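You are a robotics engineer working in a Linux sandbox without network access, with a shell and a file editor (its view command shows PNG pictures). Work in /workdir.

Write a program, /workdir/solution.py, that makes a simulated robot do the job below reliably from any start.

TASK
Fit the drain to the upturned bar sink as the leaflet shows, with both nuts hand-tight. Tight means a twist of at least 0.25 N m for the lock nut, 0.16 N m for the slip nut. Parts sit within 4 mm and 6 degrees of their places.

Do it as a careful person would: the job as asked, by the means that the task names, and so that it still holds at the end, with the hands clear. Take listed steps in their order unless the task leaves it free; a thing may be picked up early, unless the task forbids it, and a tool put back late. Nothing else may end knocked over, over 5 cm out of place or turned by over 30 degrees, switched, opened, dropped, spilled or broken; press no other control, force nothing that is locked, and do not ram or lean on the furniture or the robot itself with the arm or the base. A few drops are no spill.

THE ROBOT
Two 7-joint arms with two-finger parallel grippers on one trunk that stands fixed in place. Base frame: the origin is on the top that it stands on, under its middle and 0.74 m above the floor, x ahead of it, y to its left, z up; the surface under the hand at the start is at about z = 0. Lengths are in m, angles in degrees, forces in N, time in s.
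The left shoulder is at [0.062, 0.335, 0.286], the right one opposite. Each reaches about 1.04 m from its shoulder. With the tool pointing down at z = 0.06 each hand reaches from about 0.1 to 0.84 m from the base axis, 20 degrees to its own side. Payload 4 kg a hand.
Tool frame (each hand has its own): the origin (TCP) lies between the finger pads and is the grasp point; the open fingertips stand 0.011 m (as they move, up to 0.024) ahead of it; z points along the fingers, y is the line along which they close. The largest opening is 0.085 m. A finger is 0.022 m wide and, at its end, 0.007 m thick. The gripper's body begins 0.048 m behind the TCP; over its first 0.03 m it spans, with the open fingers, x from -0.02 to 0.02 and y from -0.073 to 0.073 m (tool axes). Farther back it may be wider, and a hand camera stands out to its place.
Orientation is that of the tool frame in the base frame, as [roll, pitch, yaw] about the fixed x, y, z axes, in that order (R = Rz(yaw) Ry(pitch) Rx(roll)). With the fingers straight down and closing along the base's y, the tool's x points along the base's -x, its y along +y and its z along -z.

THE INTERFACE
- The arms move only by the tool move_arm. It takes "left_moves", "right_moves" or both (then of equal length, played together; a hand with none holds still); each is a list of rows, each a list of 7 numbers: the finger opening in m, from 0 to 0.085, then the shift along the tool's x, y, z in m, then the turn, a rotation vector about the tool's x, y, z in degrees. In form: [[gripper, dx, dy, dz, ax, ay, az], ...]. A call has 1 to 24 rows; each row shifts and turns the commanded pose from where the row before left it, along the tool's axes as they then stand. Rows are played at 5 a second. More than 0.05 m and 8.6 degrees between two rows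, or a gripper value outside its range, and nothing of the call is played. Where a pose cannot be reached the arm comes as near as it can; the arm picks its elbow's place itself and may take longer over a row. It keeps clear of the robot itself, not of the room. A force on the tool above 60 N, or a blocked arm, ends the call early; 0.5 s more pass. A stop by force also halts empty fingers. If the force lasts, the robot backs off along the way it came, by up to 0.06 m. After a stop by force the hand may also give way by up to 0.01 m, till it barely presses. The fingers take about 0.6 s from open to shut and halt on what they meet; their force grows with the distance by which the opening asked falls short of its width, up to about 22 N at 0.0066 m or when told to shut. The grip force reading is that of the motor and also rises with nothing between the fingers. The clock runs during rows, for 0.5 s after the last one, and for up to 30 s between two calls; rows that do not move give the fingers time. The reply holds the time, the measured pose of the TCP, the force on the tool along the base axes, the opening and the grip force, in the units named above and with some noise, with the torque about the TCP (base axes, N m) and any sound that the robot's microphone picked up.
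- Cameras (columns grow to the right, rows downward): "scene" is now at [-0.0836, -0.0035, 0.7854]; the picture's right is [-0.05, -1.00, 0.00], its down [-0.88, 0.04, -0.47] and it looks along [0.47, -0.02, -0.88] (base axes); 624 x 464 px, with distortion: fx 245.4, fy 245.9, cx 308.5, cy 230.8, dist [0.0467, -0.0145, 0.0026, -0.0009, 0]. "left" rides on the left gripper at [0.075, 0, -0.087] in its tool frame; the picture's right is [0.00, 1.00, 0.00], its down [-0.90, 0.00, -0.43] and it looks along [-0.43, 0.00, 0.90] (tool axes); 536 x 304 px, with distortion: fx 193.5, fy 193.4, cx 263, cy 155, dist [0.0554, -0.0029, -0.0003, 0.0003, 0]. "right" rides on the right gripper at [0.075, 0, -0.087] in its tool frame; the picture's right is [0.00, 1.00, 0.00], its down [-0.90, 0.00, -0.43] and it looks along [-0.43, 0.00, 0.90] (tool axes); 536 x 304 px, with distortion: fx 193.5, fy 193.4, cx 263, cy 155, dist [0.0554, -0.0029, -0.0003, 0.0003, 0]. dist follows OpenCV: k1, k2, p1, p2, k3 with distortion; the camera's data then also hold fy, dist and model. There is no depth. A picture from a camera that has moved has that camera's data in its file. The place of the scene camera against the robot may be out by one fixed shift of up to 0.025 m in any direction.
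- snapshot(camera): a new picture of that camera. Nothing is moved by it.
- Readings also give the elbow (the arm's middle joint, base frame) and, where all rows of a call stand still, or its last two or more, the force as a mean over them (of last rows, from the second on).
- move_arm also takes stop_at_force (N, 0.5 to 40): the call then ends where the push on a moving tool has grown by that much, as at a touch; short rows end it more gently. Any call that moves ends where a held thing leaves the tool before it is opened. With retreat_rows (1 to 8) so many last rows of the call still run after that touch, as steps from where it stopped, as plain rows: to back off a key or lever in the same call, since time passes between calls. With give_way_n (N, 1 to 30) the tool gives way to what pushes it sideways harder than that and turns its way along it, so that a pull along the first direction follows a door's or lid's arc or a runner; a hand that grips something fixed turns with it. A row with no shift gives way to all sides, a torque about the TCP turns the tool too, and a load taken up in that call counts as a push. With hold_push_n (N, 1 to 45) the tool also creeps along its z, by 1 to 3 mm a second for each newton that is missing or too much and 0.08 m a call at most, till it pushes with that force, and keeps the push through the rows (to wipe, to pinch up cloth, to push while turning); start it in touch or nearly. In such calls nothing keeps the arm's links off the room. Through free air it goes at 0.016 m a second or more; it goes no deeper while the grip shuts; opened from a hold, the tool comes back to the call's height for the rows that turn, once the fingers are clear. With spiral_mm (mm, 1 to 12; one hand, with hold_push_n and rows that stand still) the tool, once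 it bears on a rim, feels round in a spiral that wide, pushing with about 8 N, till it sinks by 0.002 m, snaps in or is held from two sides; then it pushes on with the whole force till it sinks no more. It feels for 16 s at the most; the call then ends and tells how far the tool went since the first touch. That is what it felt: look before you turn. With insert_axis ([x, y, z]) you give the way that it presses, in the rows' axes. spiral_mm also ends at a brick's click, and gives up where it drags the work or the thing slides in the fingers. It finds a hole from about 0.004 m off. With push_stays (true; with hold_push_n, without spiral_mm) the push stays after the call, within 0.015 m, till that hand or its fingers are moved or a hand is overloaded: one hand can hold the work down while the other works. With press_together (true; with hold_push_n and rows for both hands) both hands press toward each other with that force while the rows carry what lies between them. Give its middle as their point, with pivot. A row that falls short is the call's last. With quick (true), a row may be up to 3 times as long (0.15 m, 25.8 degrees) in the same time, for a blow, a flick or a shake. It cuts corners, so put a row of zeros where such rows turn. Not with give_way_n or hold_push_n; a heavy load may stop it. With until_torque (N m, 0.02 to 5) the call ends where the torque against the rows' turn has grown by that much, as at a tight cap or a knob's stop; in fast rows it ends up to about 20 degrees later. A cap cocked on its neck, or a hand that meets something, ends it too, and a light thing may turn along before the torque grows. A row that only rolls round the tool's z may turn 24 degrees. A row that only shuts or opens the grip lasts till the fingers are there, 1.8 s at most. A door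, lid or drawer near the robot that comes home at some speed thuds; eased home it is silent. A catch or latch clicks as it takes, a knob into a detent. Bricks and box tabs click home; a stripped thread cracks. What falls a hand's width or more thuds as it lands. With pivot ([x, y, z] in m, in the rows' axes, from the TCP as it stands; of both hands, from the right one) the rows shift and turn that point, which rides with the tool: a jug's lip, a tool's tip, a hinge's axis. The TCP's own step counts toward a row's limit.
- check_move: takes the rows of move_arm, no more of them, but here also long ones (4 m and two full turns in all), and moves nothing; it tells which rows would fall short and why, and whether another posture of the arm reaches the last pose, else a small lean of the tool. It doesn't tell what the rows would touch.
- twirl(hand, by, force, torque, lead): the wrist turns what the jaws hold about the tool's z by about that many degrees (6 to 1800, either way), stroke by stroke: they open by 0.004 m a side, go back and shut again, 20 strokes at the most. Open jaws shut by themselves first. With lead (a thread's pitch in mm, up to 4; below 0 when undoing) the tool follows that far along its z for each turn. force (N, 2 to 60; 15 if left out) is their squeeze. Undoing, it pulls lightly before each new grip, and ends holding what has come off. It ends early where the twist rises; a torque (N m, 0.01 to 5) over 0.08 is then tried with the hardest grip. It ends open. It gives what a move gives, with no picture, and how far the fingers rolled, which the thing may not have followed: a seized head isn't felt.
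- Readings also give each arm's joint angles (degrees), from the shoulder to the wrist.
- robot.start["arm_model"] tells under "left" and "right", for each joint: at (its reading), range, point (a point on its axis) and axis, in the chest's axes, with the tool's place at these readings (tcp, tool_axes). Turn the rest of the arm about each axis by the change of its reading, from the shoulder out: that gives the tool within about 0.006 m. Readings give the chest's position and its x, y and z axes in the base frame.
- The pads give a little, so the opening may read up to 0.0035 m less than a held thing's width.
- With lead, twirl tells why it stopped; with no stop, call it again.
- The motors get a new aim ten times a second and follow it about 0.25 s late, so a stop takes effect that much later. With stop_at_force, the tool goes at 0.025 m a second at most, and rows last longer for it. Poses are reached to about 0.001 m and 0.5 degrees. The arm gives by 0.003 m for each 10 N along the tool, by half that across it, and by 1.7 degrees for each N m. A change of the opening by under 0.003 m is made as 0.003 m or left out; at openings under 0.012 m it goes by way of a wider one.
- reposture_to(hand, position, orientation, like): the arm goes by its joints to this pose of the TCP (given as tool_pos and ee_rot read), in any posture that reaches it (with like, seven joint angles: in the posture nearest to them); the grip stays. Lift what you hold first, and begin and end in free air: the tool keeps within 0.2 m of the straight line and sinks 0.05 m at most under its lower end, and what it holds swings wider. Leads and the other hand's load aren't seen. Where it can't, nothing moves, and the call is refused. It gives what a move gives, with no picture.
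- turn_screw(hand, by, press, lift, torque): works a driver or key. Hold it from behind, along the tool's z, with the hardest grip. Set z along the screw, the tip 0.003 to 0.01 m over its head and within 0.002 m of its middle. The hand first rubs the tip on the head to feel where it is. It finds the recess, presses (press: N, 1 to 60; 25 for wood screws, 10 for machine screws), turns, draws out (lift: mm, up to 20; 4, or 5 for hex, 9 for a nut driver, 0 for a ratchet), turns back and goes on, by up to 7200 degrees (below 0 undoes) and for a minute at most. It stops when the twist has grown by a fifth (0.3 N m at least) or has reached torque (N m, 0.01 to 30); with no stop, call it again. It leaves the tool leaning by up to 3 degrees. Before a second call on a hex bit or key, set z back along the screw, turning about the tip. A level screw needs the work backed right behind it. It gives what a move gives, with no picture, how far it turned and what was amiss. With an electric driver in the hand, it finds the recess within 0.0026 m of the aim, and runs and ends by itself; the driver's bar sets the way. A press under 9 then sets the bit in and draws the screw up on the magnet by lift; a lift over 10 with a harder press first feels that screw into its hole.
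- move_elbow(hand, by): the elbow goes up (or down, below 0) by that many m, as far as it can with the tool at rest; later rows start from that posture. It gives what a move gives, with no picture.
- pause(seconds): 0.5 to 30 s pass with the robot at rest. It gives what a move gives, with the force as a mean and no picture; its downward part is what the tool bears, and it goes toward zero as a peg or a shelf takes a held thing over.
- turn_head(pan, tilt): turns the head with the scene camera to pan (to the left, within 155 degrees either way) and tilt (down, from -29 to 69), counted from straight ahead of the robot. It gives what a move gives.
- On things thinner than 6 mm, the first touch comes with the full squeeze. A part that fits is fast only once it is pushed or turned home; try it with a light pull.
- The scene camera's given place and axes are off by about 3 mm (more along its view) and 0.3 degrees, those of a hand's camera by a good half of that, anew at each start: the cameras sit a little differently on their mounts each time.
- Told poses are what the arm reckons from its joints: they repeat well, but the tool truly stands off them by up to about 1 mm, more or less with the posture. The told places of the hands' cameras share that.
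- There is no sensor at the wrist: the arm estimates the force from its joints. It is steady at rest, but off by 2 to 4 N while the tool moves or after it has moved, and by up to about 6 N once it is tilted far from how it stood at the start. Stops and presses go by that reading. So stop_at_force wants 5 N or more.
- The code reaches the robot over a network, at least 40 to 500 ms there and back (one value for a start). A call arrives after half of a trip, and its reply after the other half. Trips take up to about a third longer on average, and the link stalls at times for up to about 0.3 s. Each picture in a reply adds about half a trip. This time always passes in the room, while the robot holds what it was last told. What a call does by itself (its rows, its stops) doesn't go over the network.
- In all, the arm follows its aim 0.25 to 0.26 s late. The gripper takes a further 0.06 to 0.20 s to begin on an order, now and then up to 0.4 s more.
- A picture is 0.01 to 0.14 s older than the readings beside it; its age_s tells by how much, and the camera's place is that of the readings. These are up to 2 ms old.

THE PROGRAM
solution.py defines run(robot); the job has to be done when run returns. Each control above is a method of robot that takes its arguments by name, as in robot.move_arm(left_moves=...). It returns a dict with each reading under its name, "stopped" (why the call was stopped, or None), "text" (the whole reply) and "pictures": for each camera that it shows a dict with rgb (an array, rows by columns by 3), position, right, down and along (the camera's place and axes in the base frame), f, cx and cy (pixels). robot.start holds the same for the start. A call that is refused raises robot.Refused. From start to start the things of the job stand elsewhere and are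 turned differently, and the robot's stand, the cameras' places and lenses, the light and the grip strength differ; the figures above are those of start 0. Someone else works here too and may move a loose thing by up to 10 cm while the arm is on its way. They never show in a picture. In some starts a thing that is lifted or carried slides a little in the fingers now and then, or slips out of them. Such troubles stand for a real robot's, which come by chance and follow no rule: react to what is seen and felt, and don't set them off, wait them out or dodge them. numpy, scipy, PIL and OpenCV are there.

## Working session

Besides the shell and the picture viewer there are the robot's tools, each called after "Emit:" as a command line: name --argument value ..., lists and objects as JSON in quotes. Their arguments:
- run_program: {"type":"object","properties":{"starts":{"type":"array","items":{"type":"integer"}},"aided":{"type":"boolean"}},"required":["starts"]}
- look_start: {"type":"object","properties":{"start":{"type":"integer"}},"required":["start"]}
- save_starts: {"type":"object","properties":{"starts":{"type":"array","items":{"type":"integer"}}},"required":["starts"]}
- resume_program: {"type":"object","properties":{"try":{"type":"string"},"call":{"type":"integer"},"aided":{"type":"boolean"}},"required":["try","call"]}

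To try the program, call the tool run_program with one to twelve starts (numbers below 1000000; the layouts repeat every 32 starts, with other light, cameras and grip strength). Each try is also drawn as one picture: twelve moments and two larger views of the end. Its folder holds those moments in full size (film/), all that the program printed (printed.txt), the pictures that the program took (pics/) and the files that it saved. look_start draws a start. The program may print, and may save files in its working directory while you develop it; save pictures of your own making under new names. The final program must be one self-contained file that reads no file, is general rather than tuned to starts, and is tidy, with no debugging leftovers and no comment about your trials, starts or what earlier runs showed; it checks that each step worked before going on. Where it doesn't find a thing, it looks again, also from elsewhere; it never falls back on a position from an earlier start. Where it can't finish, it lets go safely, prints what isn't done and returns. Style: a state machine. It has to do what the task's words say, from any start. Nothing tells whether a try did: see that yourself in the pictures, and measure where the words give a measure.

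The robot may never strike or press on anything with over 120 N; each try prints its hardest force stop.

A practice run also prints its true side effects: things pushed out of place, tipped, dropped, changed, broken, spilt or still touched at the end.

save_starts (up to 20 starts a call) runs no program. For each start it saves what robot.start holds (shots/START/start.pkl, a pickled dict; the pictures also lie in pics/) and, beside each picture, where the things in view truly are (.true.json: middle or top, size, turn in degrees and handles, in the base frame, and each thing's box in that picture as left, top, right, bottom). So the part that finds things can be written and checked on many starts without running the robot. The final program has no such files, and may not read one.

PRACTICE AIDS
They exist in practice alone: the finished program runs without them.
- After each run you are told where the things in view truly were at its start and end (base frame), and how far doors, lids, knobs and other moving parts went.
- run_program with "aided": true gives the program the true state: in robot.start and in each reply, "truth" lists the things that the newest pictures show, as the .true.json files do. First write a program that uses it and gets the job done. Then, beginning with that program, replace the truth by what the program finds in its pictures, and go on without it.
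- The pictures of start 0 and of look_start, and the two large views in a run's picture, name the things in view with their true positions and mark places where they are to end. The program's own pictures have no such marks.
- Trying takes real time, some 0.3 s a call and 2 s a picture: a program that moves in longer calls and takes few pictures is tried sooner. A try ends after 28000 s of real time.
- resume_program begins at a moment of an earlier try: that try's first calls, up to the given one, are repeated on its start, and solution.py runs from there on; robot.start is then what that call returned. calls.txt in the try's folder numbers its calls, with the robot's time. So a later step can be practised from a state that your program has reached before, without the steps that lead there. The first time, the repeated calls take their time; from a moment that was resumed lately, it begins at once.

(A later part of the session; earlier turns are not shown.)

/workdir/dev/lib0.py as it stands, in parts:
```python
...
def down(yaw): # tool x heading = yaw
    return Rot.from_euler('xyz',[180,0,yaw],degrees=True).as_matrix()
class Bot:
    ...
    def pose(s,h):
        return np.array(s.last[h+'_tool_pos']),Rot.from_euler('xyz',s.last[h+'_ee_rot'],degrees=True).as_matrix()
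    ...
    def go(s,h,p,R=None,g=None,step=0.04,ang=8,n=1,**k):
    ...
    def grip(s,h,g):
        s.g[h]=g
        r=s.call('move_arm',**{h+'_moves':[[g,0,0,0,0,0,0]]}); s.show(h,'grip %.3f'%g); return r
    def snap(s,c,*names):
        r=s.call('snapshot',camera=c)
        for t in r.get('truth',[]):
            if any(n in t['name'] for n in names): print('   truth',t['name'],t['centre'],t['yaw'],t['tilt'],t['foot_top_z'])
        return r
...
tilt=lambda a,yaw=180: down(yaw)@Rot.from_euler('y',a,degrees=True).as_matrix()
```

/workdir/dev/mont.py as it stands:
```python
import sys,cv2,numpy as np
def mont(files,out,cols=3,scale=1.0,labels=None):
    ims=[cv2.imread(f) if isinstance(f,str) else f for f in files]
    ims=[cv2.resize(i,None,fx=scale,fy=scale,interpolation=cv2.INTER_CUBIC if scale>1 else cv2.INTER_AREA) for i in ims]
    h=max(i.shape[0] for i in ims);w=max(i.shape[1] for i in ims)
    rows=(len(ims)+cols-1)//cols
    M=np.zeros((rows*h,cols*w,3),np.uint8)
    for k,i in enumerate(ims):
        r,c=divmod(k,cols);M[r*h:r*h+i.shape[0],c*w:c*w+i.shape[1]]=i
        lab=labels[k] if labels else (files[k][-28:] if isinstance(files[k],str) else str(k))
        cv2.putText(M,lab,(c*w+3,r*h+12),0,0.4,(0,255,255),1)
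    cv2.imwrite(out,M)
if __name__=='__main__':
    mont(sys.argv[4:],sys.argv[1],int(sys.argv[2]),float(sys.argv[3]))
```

View /workdir/dev/m.png

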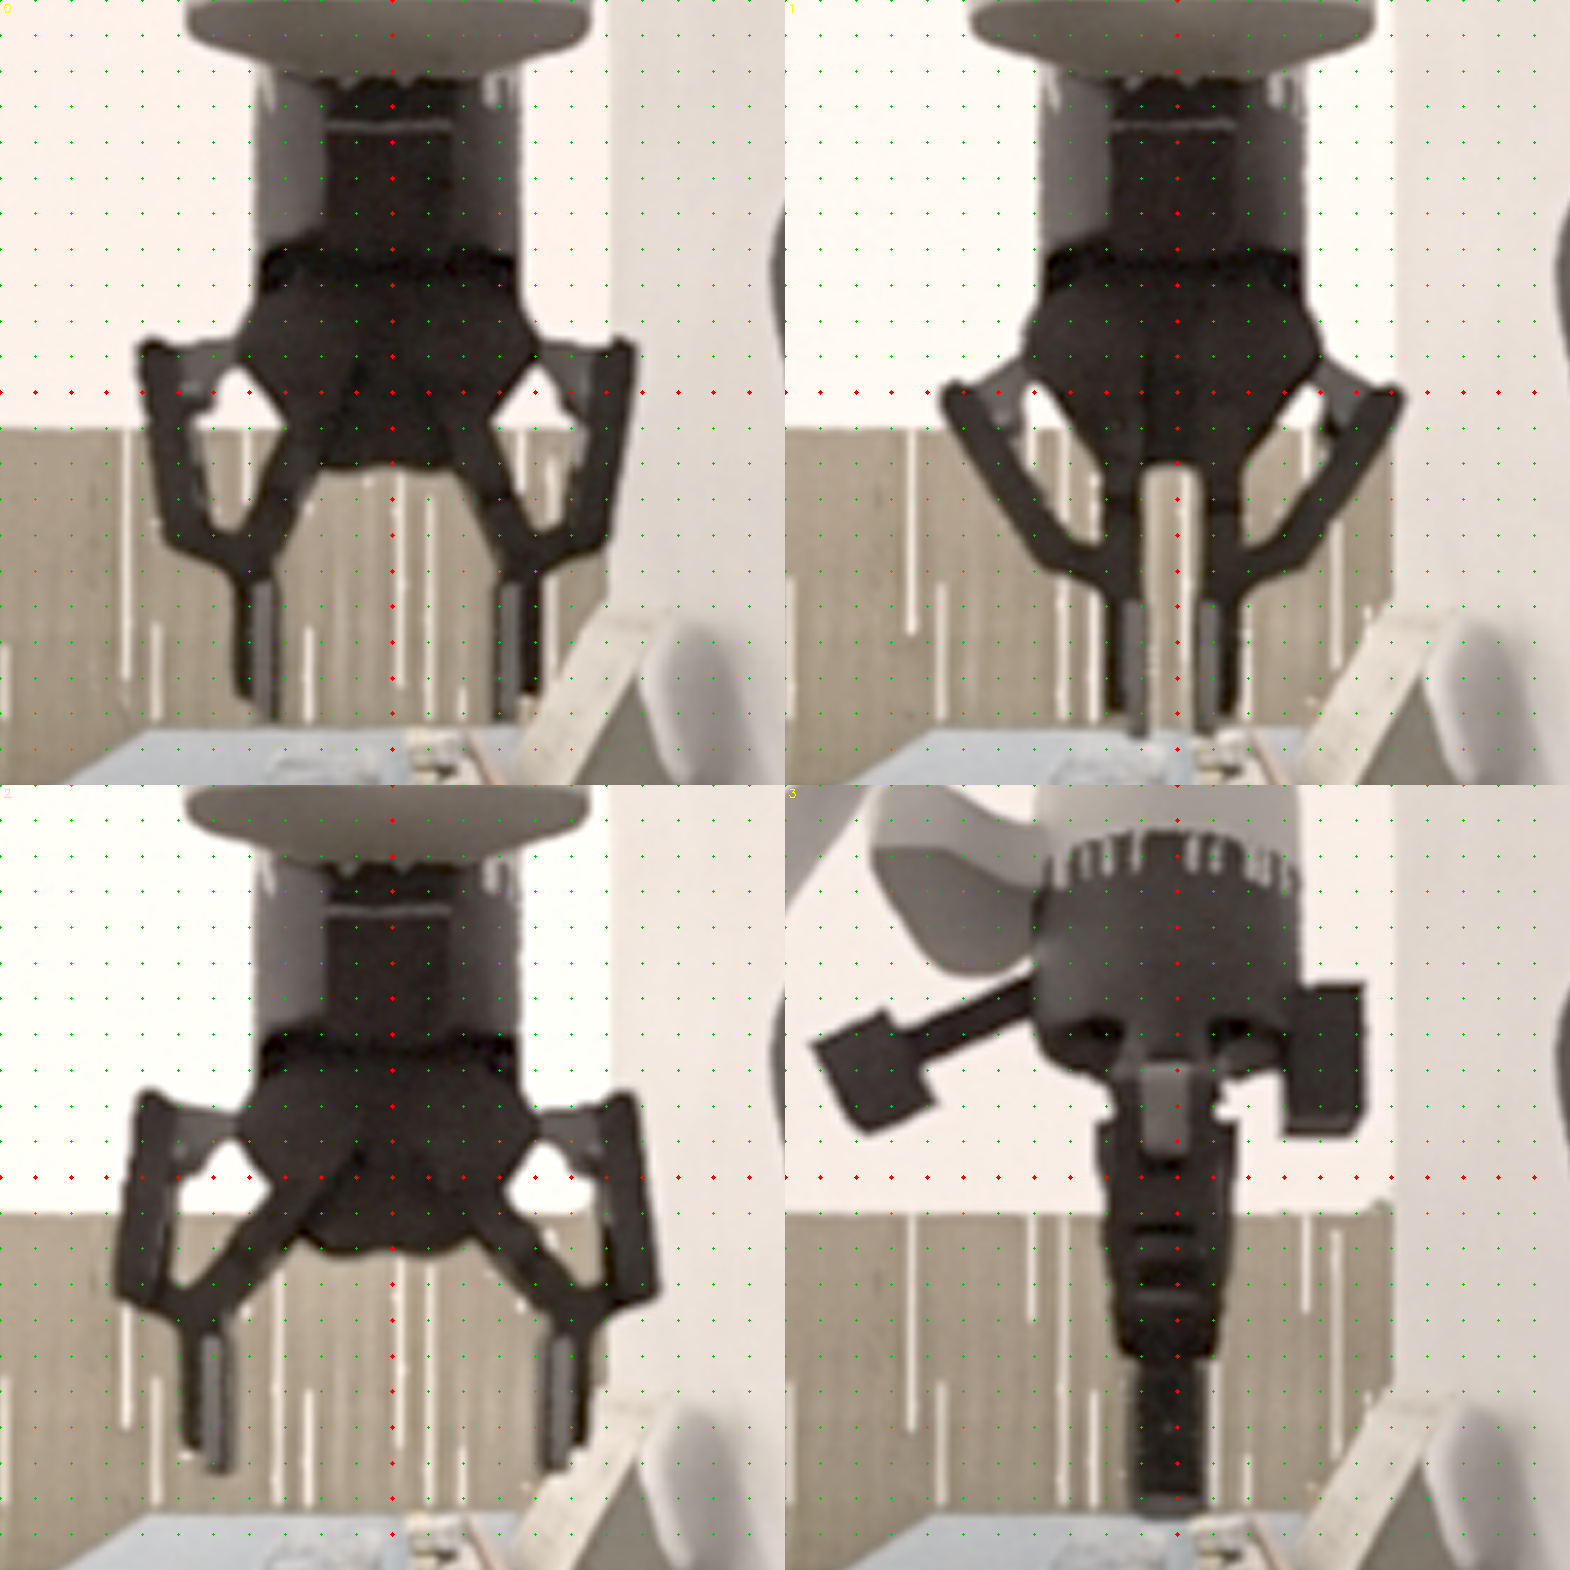

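```bash
cd /workdir; cat dev/lib0.py > solution.py; cat >> solution.py <<'E'
def run(robot):
    b=Bot(robot)
    T={t['name']:np.array(t['centre']) for t in robot.start['truth']}
    S=np.array([0.36,-0.03,0])
    h='left'
    b.go('right',[0.35,-0.35,0.35],down(180))
    for n in ('rubber gasket','friction ring'):
        c=T[n]; R=down(180-98)
        u=R[:,1]
        if u[0]>0:u=-u
        p=c+u*0.04875; p[2]=0.019-0.004+0.0243
        b.go(h,[p[0],p[1],0.3],R,g=0.03)
        b.go(h,p+[0,0,0.03],R); b.snap(h,n)
        b.go(h,p,R,step=0.01)
        b.grip(h,0.0); b.snap(h,n)
        b.go(h,p+[0,0,0.05],R,step=0.02); b.snap(h,n)
        b.go(h,[p[0],p[1],0.27],R)
        R=down(180); q=S+R[:,1]*0.04875
        b.go(h,[q[0],q[1],0.27],R); b.snap(h,n)
        b.go(h,[q[0],q[1],0.16+0.0243],R,step=0.01,stop_at_force=6); b.snap(h,n)
        b.grip(h,0.017); b.snap(h,n)
        b.go(h,[q[0],q[1],0.3],R); b.snap(h,n)
    b.go(h,[0.3,0.25,0.35],R,g=0.085)
    h='right';n='lock shell';c=T[n];R=down(180)
    b.go(h,[c[0],c[1],0.15],R,g=0.075)
    b.go(h,[c[0],c[1],0.034+0.0195],R,step=0.01);b.snap(h,n)
    b.grip(h,0.0);b.snap(h,n)
    b.go(h,[c[0],c[1],0.3],R);b.snap(h,n)
    b.go(h,[S[0],S[1],0.3],R);b.snap(h,n)
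    b.go(h,[S[0],S[1],0.17],R,step=0.01,stop_at_force=8);b.snap(h,n)
    b.grip(h,0.075);b.snap(h,n)
    b.go(h,[S[0],S[1],0.3],R);b.snap(h,n,'ring','gasket')
E
```

```text
(no output)
```

Emit:
run_program --starts '[0]' --aided true

```text
start 0: the program ran to its end; ended at 67 s after 51 calls; force stops 0; side effects: none; picture: runs/007_start0/film.png
truly, at the start (base frame, m): rubber gasket middle [0.282, 0.372, 0.02], turned -98.0 degrees; friction ring middle [0.262, 0.237, 0.019], turned -98.0 degrees; lock shell middle [0.301, -0.322, 0.021], turned -14.0 degrees; tailpiece washer middle [0.188, -0.421, 0.006], turned -9.0 degrees; flanged tailpiece middle [0.102, -0.212, 0.038], turned -66.0 degrees; lock nut middle [0.64, -0.148, 0.005], turned 97.0 degrees; slip nut middle [0.559, -0.33, 0.008], turned 98.0 degrees; bar sink middle [0.36, -0.03, 0.097], turned -90.0 degrees; drain leaflet middle [0.484, 0.365, 0.133], turned -87.0 degrees
truly, at the end (base frame, m): rubber gasket middle [0.282, 0.372, 0.02], turned -98.0 degrees; friction ring middle [0.262, 0.237, 0.019], turned -98.0 degrees; lock shell middle [0.363, -0.028, 0.179], turned -6.0 degrees; tailpiece washer middle [0.188, -0.421, 0.006], turned -9.0 degrees; flanged tailpiece middle [0.102, -0.212, 0.038], turned -66.0 degrees; lock nut middle [0.64, -0.148, 0.005], turned 97.0 degrees; slip nut middle [0.559, -0.33, 0.008], turned 98.0 degrees; bar sink middle [0.36, -0.03, 0.097], turned -90.0 degrees; drain leaflet middle [0.484, 0.365, 0.133], turned -87.0 degrees; seal rest middle [0.272, 0.304, 0.009], turned -98.0 degrees
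.1, -180.0] F [-1.8, 1.2, 0.1] M [-0.04, -0.23, -0.16] o 0.0168 0.1 t 44.8 
   truth friction ring [0.262, 0.237, 0.019] -98.0 0 [0.018, 0.02]
go [0.3  0.25 0.35] l [0.3005, 0.2501, 0.35] [-180.0, 0.3, 179.9] F [-0.8, 0.4, 0.7] M [0.16, -0.35, -0.06] o 0.0851 0.0 t 47.3 
go [ 0.301 -0.322  0.15 ] r [0.3015, -0.322, 0.1489] [-180.0, -0.1, 180.0] F [-1.7, 0.2, 2.1] M [0.06, -0.38, 0.02] o 0.0752 0.0 t 49.2 
go [ 0.301  -0.322   0.0535] r [0.3016, -0.3222, 0.0542] [179.9, 0.0, 180.0] F [-2.0, -0.8, 1.0] M [0.22, -0.38, 0.12] o 0.0752 0.0 t 51.9 
   truth lock shell [0.301, -0.322, 0.021] -14.0 0 [0.0, 0.042]
grip 0.000 r [0.3018, -0.3223, 0.0544] [179.9, 0.0, 180.0] F [-1.7, -0.9, 1.3] M [0.3, -0.37, 0.11] o 0.057 22.0 t 54.0 
   truth lock shell [0.301, -0.322, 0.021] -14.0 0 [0.0, 0.042]
go [ 0.301 -0.322  0.3  ] r [0.2996, -0.3209, 0.3002] [-180.0, -0.1, -179.9] F [-0.8, -1.1, -1.2] M [0.27, -0.26, -0.23] o 0.057 21.4 t 56.6 
   truth lock shell [0.299, -0.321, 0.268] -14.0 0 [0.247, 0.289]
   >> move_arm ['stopped in row 8 (right hand): the held thing left the tool; the commanded pose is now the measured one']
go [ 0.36 -0.03  0.3 ] r [0.3609, -0.0305, 0.2996] [-179.7, -0.1, -179.9] F [-1.2, 0.3, 0.0] M [-0.01, -0.36, 0.01] o 0.0024 2.7 t 59.4 stopped in row 8 (right hand): the held thing left the tool; the commanded pose is now the measured one
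   truth lock shell [0.365, -0.026, 0.18] -9.0 22 [0.132, 0.228]
   >> move_arm ["stopped in row 8 (right hand): the force on the tool changed by as much as was asked; the commanded pose now lies on the row's line, as far along as the tool got"]
go [ 0.36 -0.03  0.17] r [0.3608, -0.0302, 0.2321] [-179.9, -0.1, -180.0] F [-1.7, 0.1, 0.7] M [0.04, -0.4, 0.01] o 0.0 17.9 t 63.5 stopped in row 8 (right hand): the force on the tool changed by as much as was asked; the commanded pose now lies on the row's line, as far along as the tool got
   truth lock shell [0.364, -0.026, 0.179] -7.0 21 [0.132, 0.226]
grip 0.075 r [0.3608, -0.0301, 0.2324] [-179.9, -0.1, -180.0] F [-1.7, 0.1, 0.8] M [0.04, -0.38, 0.0] o 0.0752 0.1 t 65.2 
   truth lock shell [0.363, -0.028, 0.179] -6.0 18 [0.135, 0.223]
go [ 0.36 -0.03  0.3 ] r [0.3593, -0.0301, 0.3008] [180.0, 0.0, -180.0] F [-0.9, -0.8, -0.9] M [0.15, -0.33, 0.01] o 0.0752 0.1 t 66.6 
   truth rubber gasket [0.282, 0.372, 0.02] -98.0 0 [0.018, 0.021]
   truth friction ring [0.262, 0.237, 0.019] -98.0 0 [0.018, 0.02]
   truth lock shell [0.363, -0.028, 0.179] -6.0 18 [0.135, 0.223]
```

```bash
cd /workdir; D=$(ls -d runs/* | tail -1); cut -c1-170 $D/printed.txt | head -42; F=$(ls $D/pics/*.png | grep -v 000_); python3 dev/mont.py dev/m.png 4 0.9 $F
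```

```text
go [ 0.35 -0.35  0.35] r [0.3496, -0.3498, 0.35] [179.8, -0.1, -180.0] F [-1.8, 0.2, -0.1] M [-0.02, -0.33, -0.13] o 0.0851 0.1 t 1.4 
   >> move_arm ['left hand out of reach, approached as far as the arm can: row 13 (row 13: joint 6, 7 at its end (1 is at the shoulder); short by 0.021 m and 5.0 degrees)
go [0.2337 0.3788 0.3   ] l [0.2448, 0.3623, 0.3026] [179.8, 0.3, 86.7] F [0.9, -0.4, -0.6] M [0.1, 0.05, 0.01] o 0.0301 0.0 t 5.7 
   >> move_arm ['left hand out of reach, approached as far as the arm can: row 5 (row 5: joint 4, 7 at its end (1 is at the shoulder); short by 0.02 m and 0.0 degrees)']
go [0.2337 0.3788 0.0693] l [0.2362, 0.3753, 0.1274] [-179.7, -0.4, 83.4] F [-3.2, -0.3, 0.2] M [0.1, -0.41, -0.05] o 0.0301 0.1 t 7.3 
   truth rubber gasket [0.282, 0.372, 0.02] -98.0 0 [0.018, 0.021]
   >> move_arm ['left hand out of reach, approached as far as the arm can: row 1 (row 1: joint 4, 7 at its end (1 is at the shoulder); short by 0.009 m and 0.0 degrees)']
go [0.2337 0.3788 0.0393] l [0.2363, 0.3751, 0.127] [-179.7, -0.5, 83.4] F [-2.4, 1.5, -0.1] M [-0.14, -0.2, -0.07] o 0.0301 0.0 t 8.4 
grip 0.000 l [0.2363, 0.3751, 0.1271] [-179.8, -0.2, 83.4] F [-1.6, 0.5, -0.4] M [-0.08, -0.09, 0.03] o 0.0 17.4 t 9.7 
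   truth rubber gasket [0.282, 0.372, 0.02] -98.0 0 [0.018, 0.021]
   >> move_arm ['left hand out of reach, approached as far as the arm can: row 1 (row 1: joint 4, 7 at its end (1 is at the shoulder); short by 0.018 m and 1.0 degrees)']
go [0.2337 0.3788 0.0893] l [0.2373, 0.3762, 0.126] [-179.8, -0.1, 83.4] F [-1.9, -0.6, -0.9] M [0.12, -0.2, 0.05] o 0.0 17.8 t 10.8 
   truth rubber gasket [0.282, 0.372, 0.02] -98.0 0 [0.018, 0.021]
   >> move_arm ["left hand out of reach, approached as far as the arm can: row 1 (row 1: the arm would meet the robot's body; short by 0.011 m and 0.0 degrees)"]
go [0.2337 0.3788 0.27  ] l [0.2366, 0.3765, 0.1522] [-179.9, -0.2, 82.8] F [-0.1, 0.4, 0.5] M [-0.06, 0.02, -0.06] o 0.0 17.5 t 12.1 
go [0.36   0.0188 0.27  ] l [0.3617, 0.019, 0.2691] [179.9, -0.5, -179.5] F [-2.5, -0.8, -0.7] M [0.17, -0.29, 0.07] o 0.0 17.6 t 15.3 
   truth rubber gasket [0.282, 0.372, 0.02] -98.0 0 [0.018, 0.021]
go [0.36   0.0188 0.1843] l [0.3604, 0.0195, 0.1839] [180.0, 0.0, 179.8] F [-0.6, -0.9, 0.4] M [0.14, -0.12, 0.01] o 0.0 18.0 t 19.7 
   truth rubber gasket [0.282, 0.372, 0.02] -98.0 0 [0.018, 0.021]
grip 0.017 l [0.3603, 0.0193, 0.1847] [180.0, 0.1, 179.9] F [-0.6, -0.9, 0.4] M [0.13, -0.12, 0.01] o 0.0168 0.1 t 21.4 
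   truth rubber gasket [0.282, 0.372, 0.02] -98.0 0 [0.018, 0.021]
go [0.36   0.0188 0.3   ] l [0.3595, 0.0188, 0.3002] [-179.6, 0.2, 179.8] F [-3.4, 0.2, 2.9] M [0.09, -0.55, -0.01] o 0.0168 0.1 t 23.0 
   truth rubber gasket [0.282, 0.372, 0.02] -98.0 0 [0.018, 0.021]
go [0.2137 0.2438 0.3   ] l [0.2144, 0.2448, 0.3008] [179.8, -0.1, 82.1] F [-1.8, -2.2, 0.2] M [0.36, -0.4, -0.17] o 0.0301 0.2 t 26.6 
   >> move_arm ['left hand out of reach, approached as far as the arm can: row 5 (row 5: joint 4 at its end (1 is at the shoulder); short by 0.025 m and 0.0 degrees)']
go [0.2137 0.2438 0.0693] l [0.2128, 0.2444, 0.1329] [-179.8, -0.3, 81.7] F [-3.5, 0.4, 0.3] M [-0.06, -0.54, -0.06] o 0.0301 0.0 t 28.4 
   truth friction ring [0.262, 0.237, 0.019] -98.0 0 [0.018, 0.02]
   >> move_arm ['left hand out of reach, approached as far as the arm can: row 1 (row 1: joint 4 at its end (1 is at the shoulder); short by 0.008 m and 0.0 degrees)']
go [0.2137 0.2438 0.0393] l [0.2132, 0.2432, 0.132] [-179.8, -0.2, 81.7] F [-2.6, 0.5, -0.7] M [0.05, -0.44, 0.02] o 0.0301 0.0 t 29.7 
grip 0.000 l [0.2131, 0.2433, 0.132] [-179.8, -0.2, 81.7] F [-2.7, 0.5, -0.6] M [0.04, -0.45, 0.03] o 0.0 17.9 t 31.0 
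   truth friction ring [0.262, 0.237, 0.019] -98.0 0 [0.018, 0.02]
   >> move_arm ['left hand out of reach, approached as far as the arm can: row 1 (row 1: joint 4 at its end (1 is at the shoulder); short by 0.013 m and 0.0 degrees)']
go [0.2137 0.2438 0.0893] l [0.2135, 0.2433, 0.1307] [-179.8, -0.2, 81.8] F [-1.7, -1.1, -1.0] M [0.13, -0.24, 0.0] o 0.0 18.3 t 32.4 
   truth friction ring [0.262, 0.237, 0.019] -98.0 0 [0.018, 0.02]
go [0.2137 0.2438 0.27  ] l [0.2139, 0.2442, 0.2699] [180.0, 0.0, 82.3] F [-2.6, 1.3, -2.0] M [-0.08, -0.35, -0.09] o 0.0 18.0 t 34.2 
go [0.36   0.0188 0.27  ] l [0.36, 0.0186, 0.27] [180.0, -0.1, -179.9] F [-1.7, 0.2, 1.4] M [0.03, -0.21, -0.07] o 0.0 17.8 t 37.5 
   truth friction ring [0.262, 0.237, 0.019] -98.0 0 [0.018, 0.02]
go [0.36   0.0188 0.1843] l [0.3597, 0.0181, 0.1841] [180.0, -0.1, -180.0] F [-2.8, 0.3, 2.2] M [-0.03, -0.44, -0.01] o 0.0 18.1 t 41.9 
   truth friction ring [0.262, 0.237, 0.019] -98.0 0 [0.018, 0.02]
grip 0.017 l [0.3597, 0.0181, 0.1839] [180.0, -0.1, -180.0] F [-2.7, 0.2, 2.3] M [-0.02, -0.43, -0.01] o 0.0168 0.1 t 43.3 
   truth friction ring [0.262, 0.237, 0.019] -98.0 0 [0.018, 0.02]
go [0.36   0.0188 0.3   ] l [0.3593, 0.0188, 0.3002] [-179.9, -0.1, -180.0] F [-1.8, 1.2, 0.1] M [-0.04, -0.23, -0.16] o 0.0168 0.1 t 44.8 
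```

View /workdir/dev/m.png

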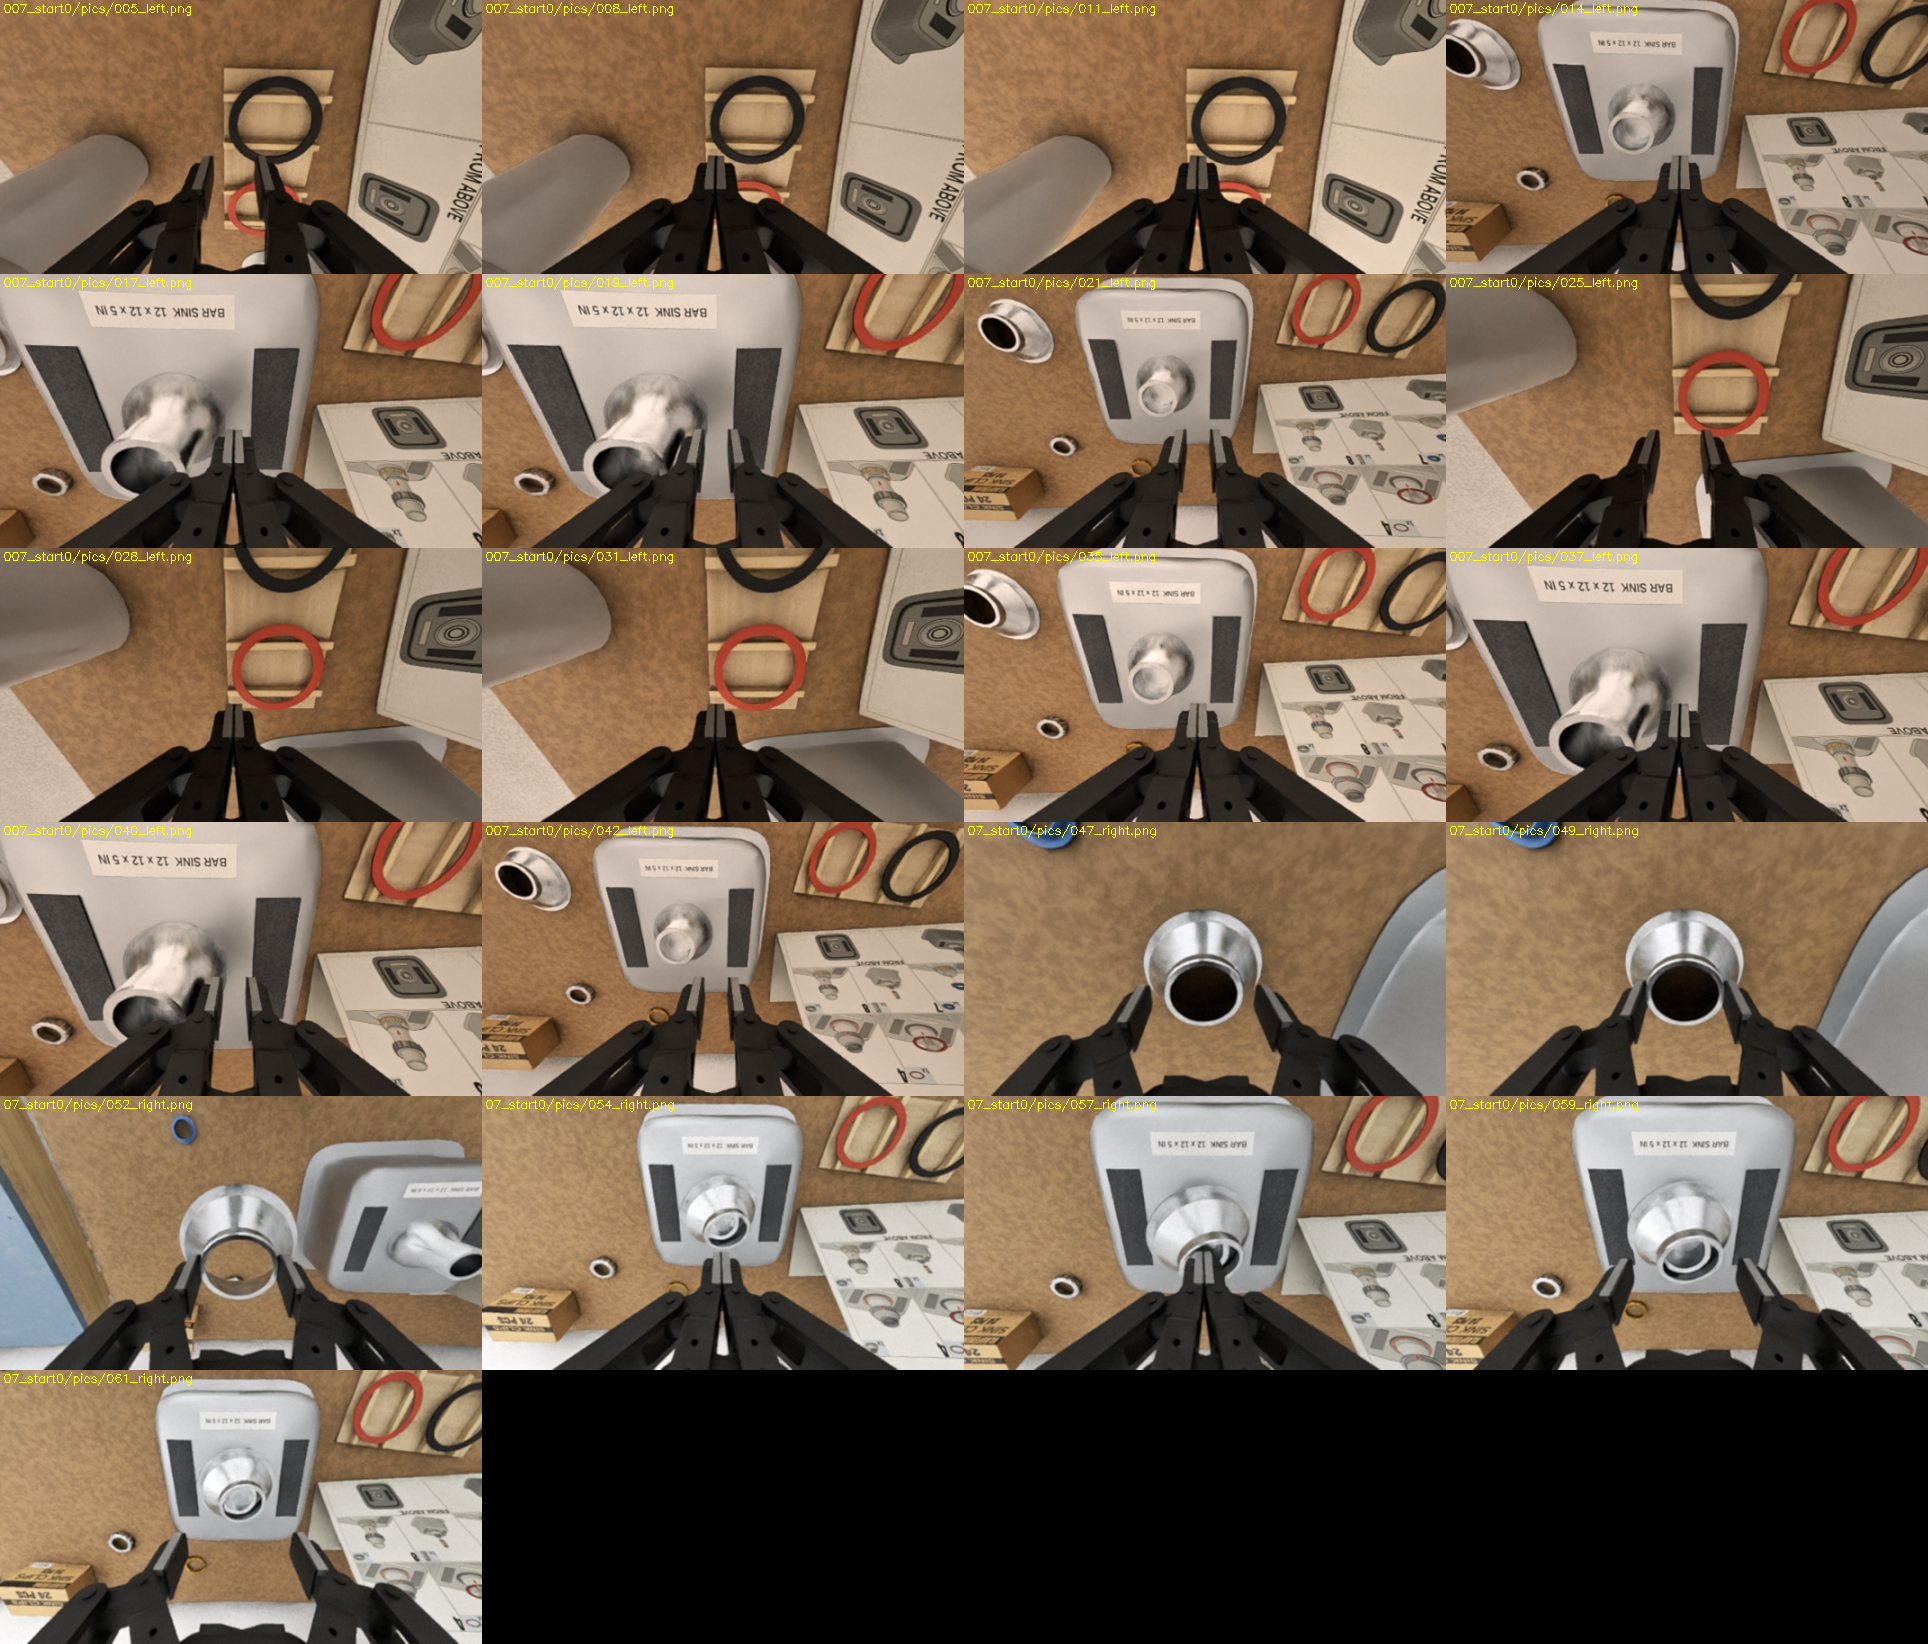

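```bash
cd /workdir; cat >> dev/lib0.py <<'E'
SH={'left':np.array([0.062,0.335,0.286]),'right':np.array([0.062,-0.335,0.286])}
def tip(o): return np.interp(o,[0,.02,.034,.044,.058,.07,.085],[.024,.0243,.0232,.0222,.0195,.0165,.011])
def azim(h,p): d=p-SH[h]; return np.degrees(np.arctan2(d[1],d[0]))
def reach(h,p,yaw=None):
    yaw=azim(h,p) if yaw is None else yaw
    for a in range(0,50,2):
        R=tilt(-a,yaw)
        if np.linalg.norm(p-0.3095*R[:,2]-SH[h])>0.262: return R,a
def turn_to(b,h,p,yaw,g=None):
    # turn the way joint 7 allows
    p0,R0=b.pose(h); y0=np.degrees(np.arctan2(R0[1,0],R0[0,0]))
    w=lambda a:(a+180)%360-180
    j=b.last[h+'_joint angles'][6]*(1 if h=='right' else -1)
    d=w(yaw-azim(h,p))-j+w(azim(h,p)-azim(h,p0)); d=w(yaw-y0)+360*round((d-w(yaw-y0))/360)
    n=int(abs(d)//120)+1
    for i in range(1,n+1): r=b.go(h,p0+(p-p0)*i/n,down(y0+d*i/n),g=g)
    return r
def joints(b,h): print('   q',b.last[h+'_joint angles'],b.last[h+'_elbow'])
def pick(b,h,n,c,w,ztip,og):
    R,a=reach(h,np.array([c[0],c[1],ztip+0.02])); ar=np.radians(a)
    p=np.array([c[0],c[1],ztip+0.011*np.sin(ar)])-tip(w)*R[:,2]
    print('pick',n,'tilt',a)
    turn_to(b,h,np.array([*(p-0.26*R[:,2])[:2],0.3]),azim(h,p),g=og); joints(b,h)
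    b.go(h,p-0.08*R[:,2],R); b.snap(h,n)
    b.go(h,p,R,step=0.01); joints(b,h)
    b.grip(h,0.0); b.snap(h,n)
    p,R=b.pose(h)
    b.go(h,p+[0,0,0.03],R,step=0.015); b.snap(h,n)
    b.go(h,p+[0,0,0.27],R); b.snap(h,n);joints(b,h)
    return R,a,R.T@(np.array([c[0],c[1],0])-p)
E
cat dev/lib0.py > solution.py; cat >> solution.py <<'E'
def run(robot):
    b=Bot(robot)
    T={t['name']:np.array(t['centre']) for t in robot.start['truth']}
    Y={t['name']:t['yaw'] for t in robot.start['truth']}
    S=np.array([0.36,-0.03,0])
    h='left'
    b.go('right',[0.35,-0.35,0.35],down(180))
    for n in ('rubber gasket','friction ring'):
        c=T[n]; R=down(Y[n])
        u=R[:,1]
        if u[0]>0:u=-u
        p=c+u*0.04875; p[2]=0.019-0.004+0.0243
        turn_to(b,h,np.array([p[0],p[1],0.3]),Y[n],g=0.03); joints(b,h)
        b.go(h,p+[0,0,0.03],R); b.snap(h,n)
        b.go(h,p,R,step=0.01); joints(b,h)
        b.grip(h,0.0); b.snap(h,n)
        b.go(h,p+[0,0,0.05],R,step=0.02); b.snap(h,n)
        b.go(h,[p[0],p[1],0.27],R)
        q=S+u*0.04875
        b.go(h,[q[0],q[1],0.27],R); b.snap(h,n); joints(b,h)
        b.go(h,[q[0],q[1],0.16+0.0243],R,step=0.01,stop_at_force=6); b.snap(h,n)
        b.grip(h,0.017); b.snap(h,n)
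        b.go(h,[q[0],q[1],0.3],R); b.snap(h,n)
    b.go(h,[0.3,0.25,0.35],R,g=0.085)
    h='right';n='lock shell';c=T[n]
    R,a,off=pick(b,h,n,c,0.057,0.032,0.075)
    b.go(h,S+[0,0,0.22]-R@off,R);b.snap(h,n);joints(b,h)
    b.go(h,S+[0,0,0.12]-R@off,R,step=0.01,stop_at_force=8);b.snap(h,n)
    b.grip(h,0.075);b.snap(h,n)
    b.go(h,[S[0],S[1],0.3],R);b.snap(h,n,'ring','gasket')
E
```

```text
(no output)
```

Emit:
run_program --starts '[13]' --aided true

```text
start 13: the program ran to its end; ended at 76 s after 55 calls; force stops 0; side effects: drain sink is still touched; picture: runs/008_start13/film.png
truly, at the start (base frame, m): rubber gasket middle [0.421, 0.375, 0.02], turned -95.0 degrees; friction ring middle [0.408, 0.24, 0.019], turned -95.0 degrees; lock shell middle [0.297, -0.276, 0.021], turned -75.0 degrees; tailpiece washer middle [0.39, -0.53, 0.006], turned -53.0 degrees; flanged tailpiece middle [0.146, -0.225, 0.038], turned 103.0 degrees; lock nut middle [0.448, -0.413, 0.005], turned 114.0 degrees; slip nut middle [0.257, -0.409, 0.008], turned 103.0 degrees; bar sink middle [0.36, -0.03, 0.097], turned -90.0 degrees
truly, at the end (base frame, m): rubber gasket middle [0.362, -0.03, 0.231], turned -97.0 degrees; friction ring middle [0.361, -0.03, 0.233], turned -95.0 degrees; lock shell middle [0.297, -0.28, 0.021], turned -76.0 degrees; tailpiece washer middle [0.39, -0.53, 0.006], turned -53.0 degrees; flanged tailpiece middle [0.146, -0.225, 0.038], turned 103.0 degrees; lock nut middle [0.448, -0.413, 0.005], turned 114.0 degrees; slip nut middle [0.257, -0.409, 0.008], turned 103.0 degrees; bar sink middle [0.362, -0.03, 0.199], turned -91.0 degrees; seal rest middle [0.415, 0.308, 0.009], turned -95.0 degrees;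 drain leaflet middle [0.655, 0.314, 0.133], turned -85.0 degrees
ll [0.297, -0.276, 0.021] -75.0 0 [0.0, 0.042]
go [ 0.2977 -0.2758  0.0521] r [0.2983, -0.2759, 0.0523] [180.0, 1.7, 14.3] F [0.8, 1.5, 1.1] M [-0.28, 0.13, -0.04] o 0.0751 0.0 t 55.1 
   q [30.1, 25.9, 22.7, 141.8, -31.7, 18.4, 35.5] [0.2241, -0.2421, 0.6631]
grip 0.000 r [0.2983, -0.2759, 0.0524] [180.0, 1.6, 13.9] F [1.0, 0.8, 0.7] M [-0.11, 0.08, -0.04] o 0.0581 21.2 t 56.8 
   truth lock shell [0.297, -0.276, 0.021] -75.0 0 [0.0, 0.042]
go [ 0.2983 -0.2759  0.0824] r [0.2984, -0.276, 0.083] [-179.9, 1.6, 13.9] F [-0.3, 1.1, -2.2] M [-0.2, -0.06, -0.09] o 0.0581 21.2 t 57.9 
   truth lock shell [0.297, -0.276, 0.052] -75.0 0 [0.031, 0.073]
   >> move_arm ['heard: thud', 'stopped in row 6 (right hand): the held thing left the tool; the commanded pose is now the measured one']
go [ 0.2983 -0.2759  0.3224] r [0.2985, -0.2753, 0.3208] [179.8, 1.5, 13.8] F [-0.8, 0.0, 1.4] M [-0.05, -0.16, 0.01] o 0.0 16.4 t 60.1 stopped in row 6 (right hand): the held thing left the tool; the commanded pose is now the measured one
   truth lock shell [0.297, -0.28, 0.021] -76.0 0 [0.0, 0.042]
   q [55.7, -10.4, 35.5, 111.6, 6.1, 78.5, -8.2] [0.025, -0.3932, 0.6999]
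go [ 0.3613 -0.0299  0.2724] r [0.3613, -0.0308, 0.2727] [-179.9, 1.6, 13.9] F [0.7, -0.2, -0.5] M [0.02, 0.01, -0.08] o 0.0 16.3 t 63.0 
   truth lock shell [0.297, -0.28, 0.021] -76.0 0 [0.0, 0.042]
   q [63.8, 19.4, 27.4, 91.1, -9.9, 73.2, -20.7] [0.1288, -0.205, 0.682]
   >> move_arm ["stopped in row 11 (right hand): the force on the tool changed by as much as was asked; the commanded pose now lies on the row's line, as far along as the tool got"]
go [ 0.3613 -0.0299  0.1724] r [0.3615, -0.03, 0.1873] [180.0, 1.6, 13.9] F [0.8, -0.7, 1.4] M [0.12, 0.06, 0.0] o 0.0 10.7 t 67.5 stopped in row 11 (right hand): the force on the tool changed by as much as was asked; the commanded pose now lies on the row's line, as far along as the tool got
   truth lock shell [0.297, -0.28, 0.021] -76.0 0 [0.0, 0.042]
grip 0.075 r [0.3614, -0.0295, 0.1877] [-179.9, 1.4, 13.9] F [-1.2, -1.6, 4.7] M [-0.13, -0.16, -0.1] o 0.0048 0.0 t 74.0 
   truth lock shell [0.297, -0.28, 0.021] -76.0 0 [0.0, 0.042]
go [ 0.36 -0.03  0.3 ] r [0.3605, -0.0292, 0.2933] [179.5, 1.9, 13.9] F [-0.2, 1.0, -16.1] M [-0.06, -0.03, 0.12] o 0.0126 0.1 t 75.5 
   truth rubber gasket [0.362, -0.029, 0.231] -97.0 1 [0.228, 0.233]
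   truth friction ring [0.36, -0.03, 0.233] -95.0 1 [0.231, 0.234]
   truth lock shell [0.297, -0.28, 0.021] -76.0 0 [0.0, 0.042]
```

```bash
cd /workdir; D=$(ls -d runs/* | tail -1); cut -c1-170 $D/printed.txt | head -62; F=$(ls $D/pics/*.png | grep -v 000_); python3 dev/mont.py dev/m.png 4 0.9 $F
```

```text
go [ 0.35 -0.35  0.35] r [0.3497, -0.3495, 0.3496] [179.8, 0.0, 179.9] F [-1.0, 2.4, 1.2] M [-0.35, -0.2, -0.04] o 0.0851 0.1 t 1.0 
go [0.3724 0.3792 0.3   ] l [0.3721, 0.3795, 0.2994] [-179.8, 0.1, -95.0] F [0.0, -1.2, -1.5] M [-0.02, 0.01, 0.15] o 0.03 0.0 t 3.9 
   q [-1.4, 2.0, 8.1, 106.1, -0.2, 71.7, 104.5] [0.0751, 0.3362, 0.7059]
go [0.3724 0.3792 0.0693] l [0.3723, 0.3787, 0.0694] [179.8, -0.3, -95.1] F [-0.8, -0.8, 0.7] M [0.12, -0.05, 0.14] o 0.03 0.0 t 5.9 
   truth rubber gasket [0.421, 0.375, 0.02] -95.0 0 [0.018, 0.021]
go [0.3724 0.3792 0.0393] l [0.3722, 0.3792, 0.039] [179.8, 0.2, -95.1] F [0.3, 0.7, -0.9] M [-0.2, 0.04, 0.07] o 0.03 0.1 t 7.4 
   q [-4.7, 30.9, 5.7, 130.6, -8.2, 18.9, 112.5] [0.275, 0.353, 0.647]
grip 0.000 l [0.3722, 0.3792, 0.0392] [179.8, 0.2, -94.6] F [0.1, 0.6, -0.8] M [-0.19, 0.1, 0.13] o 0.0126 20.4 t 8.6 
   truth rubber gasket [0.42, 0.375, 0.02] -96.0 0 [0.018, 0.021]
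go [0.3724 0.3792 0.0893] l [0.3725, 0.3791, 0.09] [-179.7, 0.2, -95.1] F [-2.0, 0.2, -2.2] M [-0.04, -0.14, 0.09] o 0.0126 20.8 t 10.1 
   truth rubber gasket [0.42, 0.375, 0.071] -96.0 1 [0.069, 0.073]
go [0.3724 0.3792 0.27  ] l [0.3719, 0.3807, 0.2699] [-179.9, -0.3, -95.1] F [-0.4, 1.0, -2.0] M [-0.17, -0.02, 0.03] o 0.0126 21.0 t 12.0 
go [ 0.3114 -0.0258  0.27  ] l [0.3124, -0.0261, 0.2695] [-180.0, 0.0, -95.0] F [-0.6, 0.8, -1.6] M [-0.2, 0.13, 0.03] o 0.0126 21.0 t 15.5 
   truth rubber gasket [0.36, -0.03, 0.25] -96.0 0 [0.248, 0.252]
   q [43.2, 20.4, -15.9, 89.4, 5.8, 71.0, 35.0] [0.17, 0.2351, 0.681]
go [ 0.3114 -0.0258  0.1843] l [0.3108, -0.0255, 0.184] [-180.0, 0.1, -95.1] F [0.2, 0.4, 0.5] M [-0.11, -0.04, 0.13] o 0.0126 20.8 t 19.7 
   truth rubber gasket [0.358, -0.029, 0.164] -96.0 0 [0.163, 0.166]
grip 0.017 l [0.3108, -0.0256, 0.1843] [-180.0, 0.0, -95.1] F [0.3, 0.4, 0.5] M [-0.11, -0.04, 0.13] o 0.017 0.1 t 21.6 
   truth rubber gasket [0.361, -0.03, 0.129] -96.0 0 [0.127, 0.13]
go [ 0.3114 -0.0258  0.3   ] l [0.3118, -0.0258, 0.3] [-180.0, -0.1, -95.0] F [-0.6, 0.7, -0.4] M [-0.34, 0.03, 0.21] o 0.017 0.0 t 23.1 
   truth rubber gasket [0.361, -0.03, 0.129] -96.0 0 [0.127, 0.13]
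go [0.3594 0.2442 0.3   ] l [0.3585, 0.2445, 0.2998] [-180.0, -0.1, -95.0] F [0.2, 0.2, 0.3] M [-0.38, 0.14, -0.07] o 0.0303 0.0 t 25.3 
   q [12.2, 1.7, -3.5, 106.3, 0.0, 72.0, 79.3] [0.0729, 0.3331, 0.7061]
go [0.3594 0.2442 0.0693] l [0.3593, 0.2442, 0.0695] [179.9, 0.0, -95.1] F [-0.5, 0.1, -0.3] M [-0.07, 0.03, 0.13] o 0.0303 0.0 t 27.1 
   truth friction ring [0.408, 0.24, 0.019] -95.0 0 [0.018, 0.02]
go [0.3594 0.2442 0.0393] l [0.3596, 0.2448, 0.0392] [179.9, 0.0, -95.1] F [0.0, -0.6, -0.7] M [-0.07, 0.08, 0.12] o 0.0303 0.0 t 28.7 
   q [14.8, 30.7, -1.1, 131.3, 1.8, 18.1, 77.6] [0.2691, 0.2802, 0.648]
grip 0.000 l [0.3596, 0.2448, 0.0394] [-180.0, 0.0, -95.1] F [-0.2, -0.6, -0.3] M [-0.09, 0.08, 0.12] o 0.0126 20.7 t 29.7 
   truth friction ring [0.407, 0.241, 0.019] -95.0 0 [0.018, 0.02]
go [0.3594 0.2442 0.0893] l [0.3599, 0.2432, 0.0898] [-180.0, 0.0, -95.0] F [-0.1, -0.2, -0.7] M [-0.11, -0.12, -0.09] o 0.0126 21.0 t 31.0 
   truth friction ring [0.407, 0.239, 0.069] -95.0 0 [0.068, 0.07]
go [0.3594 0.2442 0.27  ] l [0.3592, 0.2441, 0.2704] [-180.0, 0.0, -95.0] F [-0.1, 1.2, -1.9] M [-0.2, 0.2, 0.17] o 0.0126 20.9 t 32.9 
go [ 0.3114 -0.0258  0.27  ] l [0.3134, -0.0254, 0.2683] [179.9, 0.2, -95.0] F [-0.6, 0.7, -1.5] M [-0.28, 0.02, 0.0] o 0.0126 21.0 t 35.6 
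   truth friction ring [0.361, -0.03, 0.248] -95.0 0 [0.247, 0.249]
   q [43.8, 20.5, -15.0, 89.4, 5.6, 71.1, 35.3] [0.1691, 0.2331, 0.68]
go [ 0.3114 -0.0258  0.1843] l [0.3116, -0.0268, 0.1845] [-180.0, 0.2, -95.0] F [0.0, 0.1, -1.0] M [-0.12, 0.18, 0.01] o 0.0126 20.7 t 40.5 
   truth friction ring [0.359, -0.031, 0.164] -95.0 0 [0.163, 0.165]
grip 0.017 l [0.3115, -0.0268, 0.1843] [179.9, 0.2, -95.0] F [0.0, 0.3, -1.1] M [-0.14, 0.18, 0.01] o 0.017 0.0 t 41.6 
   truth friction ring [0.36, -0.03, 0.131] -95.0 0 [0.13, 0.132]
go [ 0.3114 -0.0258  0.3   ] l [0.3103, -0.025, 0.3003] [-179.8, -0.1, -94.6] F [-0.5, 0.8, -1.6] M [-0.22, 0.0, 0.24] o 0.017 0.0 t 43.0 
   truth friction ring [0.36, -0.03, 0.131] -95.0 0 [0.13, 0.132]
go [0.3  0.25 0.35] l [0.3011, 0.25, 0.349] [-180.0, -0.2, -95.1] F [0.4, -1.0, -1.4] M [-0.01, 0.14, -0.1] o 0.0847 0.1 t 45.2 
pick lock shell tilt 2
go [ 0.328  -0.3116  0.3248] r [0.3287, -0.3123, 0.3245] [180.0, 0.4, 96.9] F [0.0, -1.1, 1.4] M [0.11, -0.01, 0.0] o 0.0751 0.1 t 48.0 
go [ 0.3065 -0.2736  0.3   ] r [0.3057, -0.2739, 0.3001] [-179.7, 0.0, 14.1] F [1.4, 0.3, 1.7] M [-0.05, 0.12, 0.01] o 0.0751 0.1 t 50.9 
   q [52.3, -9.2, 34.2, 114.9, 5.1, 72.9, -5.9] [0.0261, -0.3851, 0.7021]
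go [ 0.3004 -0.2752  0.132 ] r [0.3008, -0.2753, 0.1322] [179.9, 2.3, 14.3] F [-0.6, 0.8, 0.9] M [-0.12, -0.12, 0.01] o 0.0751 0.1 t 52.5 
   truth lock shell [0.297, -0.276, 0.021] -75.0 0 [0.0, 0.042]
go [ 0.2977 -0.2758  0.0521] r [0.2983, -0.2759, 0.0523] [180.0, 1.7, 14.3] F [0.8, 1.5, 1.1] M [-0.28, 0.13, -0.04] o 0.0751 0.0 t 55.1 
   q [30.1, 25.9, 22.7, 141.8, -31.7, 18.4, 35.5] [0.2241, -0.2421, 0.6631]
grip 0.000 r [0.2983, -0.2759, 0.0524] [180.0, 1.6, 13.9] F [1.0, 0.8, 0.7] M [-0.11, 0.08, -0.04] o 0.0581 21.2 t 56.8 
   truth lock shell [0.297, -0.276, 0.021] -75.0 0 [0.0, 0.042]
go [ 0.2983 -0.2759  0.0824] r [0.2984, -0.276, 0.083] [-179.9, 1.6, 13.9] F [-0.3, 1.1, -2.2] M [-0.2, -0.06, -0.09] o 0.0581 21.2 t 57.9 
   truth lock shell [0.297, -0.276, 0.052] -75.0 0 [0.031, 0.073]
   >> move_arm ['heard: thud', 'stopped in row 6 (right hand): the held thing left the tool; the commanded pose is now the measured one']
go [ 0.2983 -0.2759  0.3224] r [0.2985, -0.2753, 0.3208] [179.8, 1.5, 13.8] F [-0.8, 0.0, 1.4] M [-0.05, -0.16, 0.01] o 0.0 16.4 t 60.1 stopped in row 6 (right hand): the
   truth lock shell [0.297, -0.28, 0.021] -76.0 0 [0.0, 0.042]
   q [55.7, -10.4, 35.5, 111.6, 6.1, 78.5, -8.2] [0.025, -0.3932, 0.6999]
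go [ 0.3613 -0.0299  0.2724] r [0.3613, -0.0308, 0.2727] [-179.9, 1.6, 13.9] F [0.7, -0.2, -0.5] M [0.02, 0.01, -0.08] o 0.0 16.3 t 63.0 
   truth lock shell [0.297, -0.28, 0.021] -76.0 0 [0.0, 0.042]
   q [63.8, 19.4, 27.4, 91.1, -9.9, 73.2, -20.7] [0.1288, -0.205, 0.682]
   >> move_arm ["stopped in row 11 (right hand): the force on the tool changed by as much as was asked; the commanded pose now lies on the row's line, as far along as the
```

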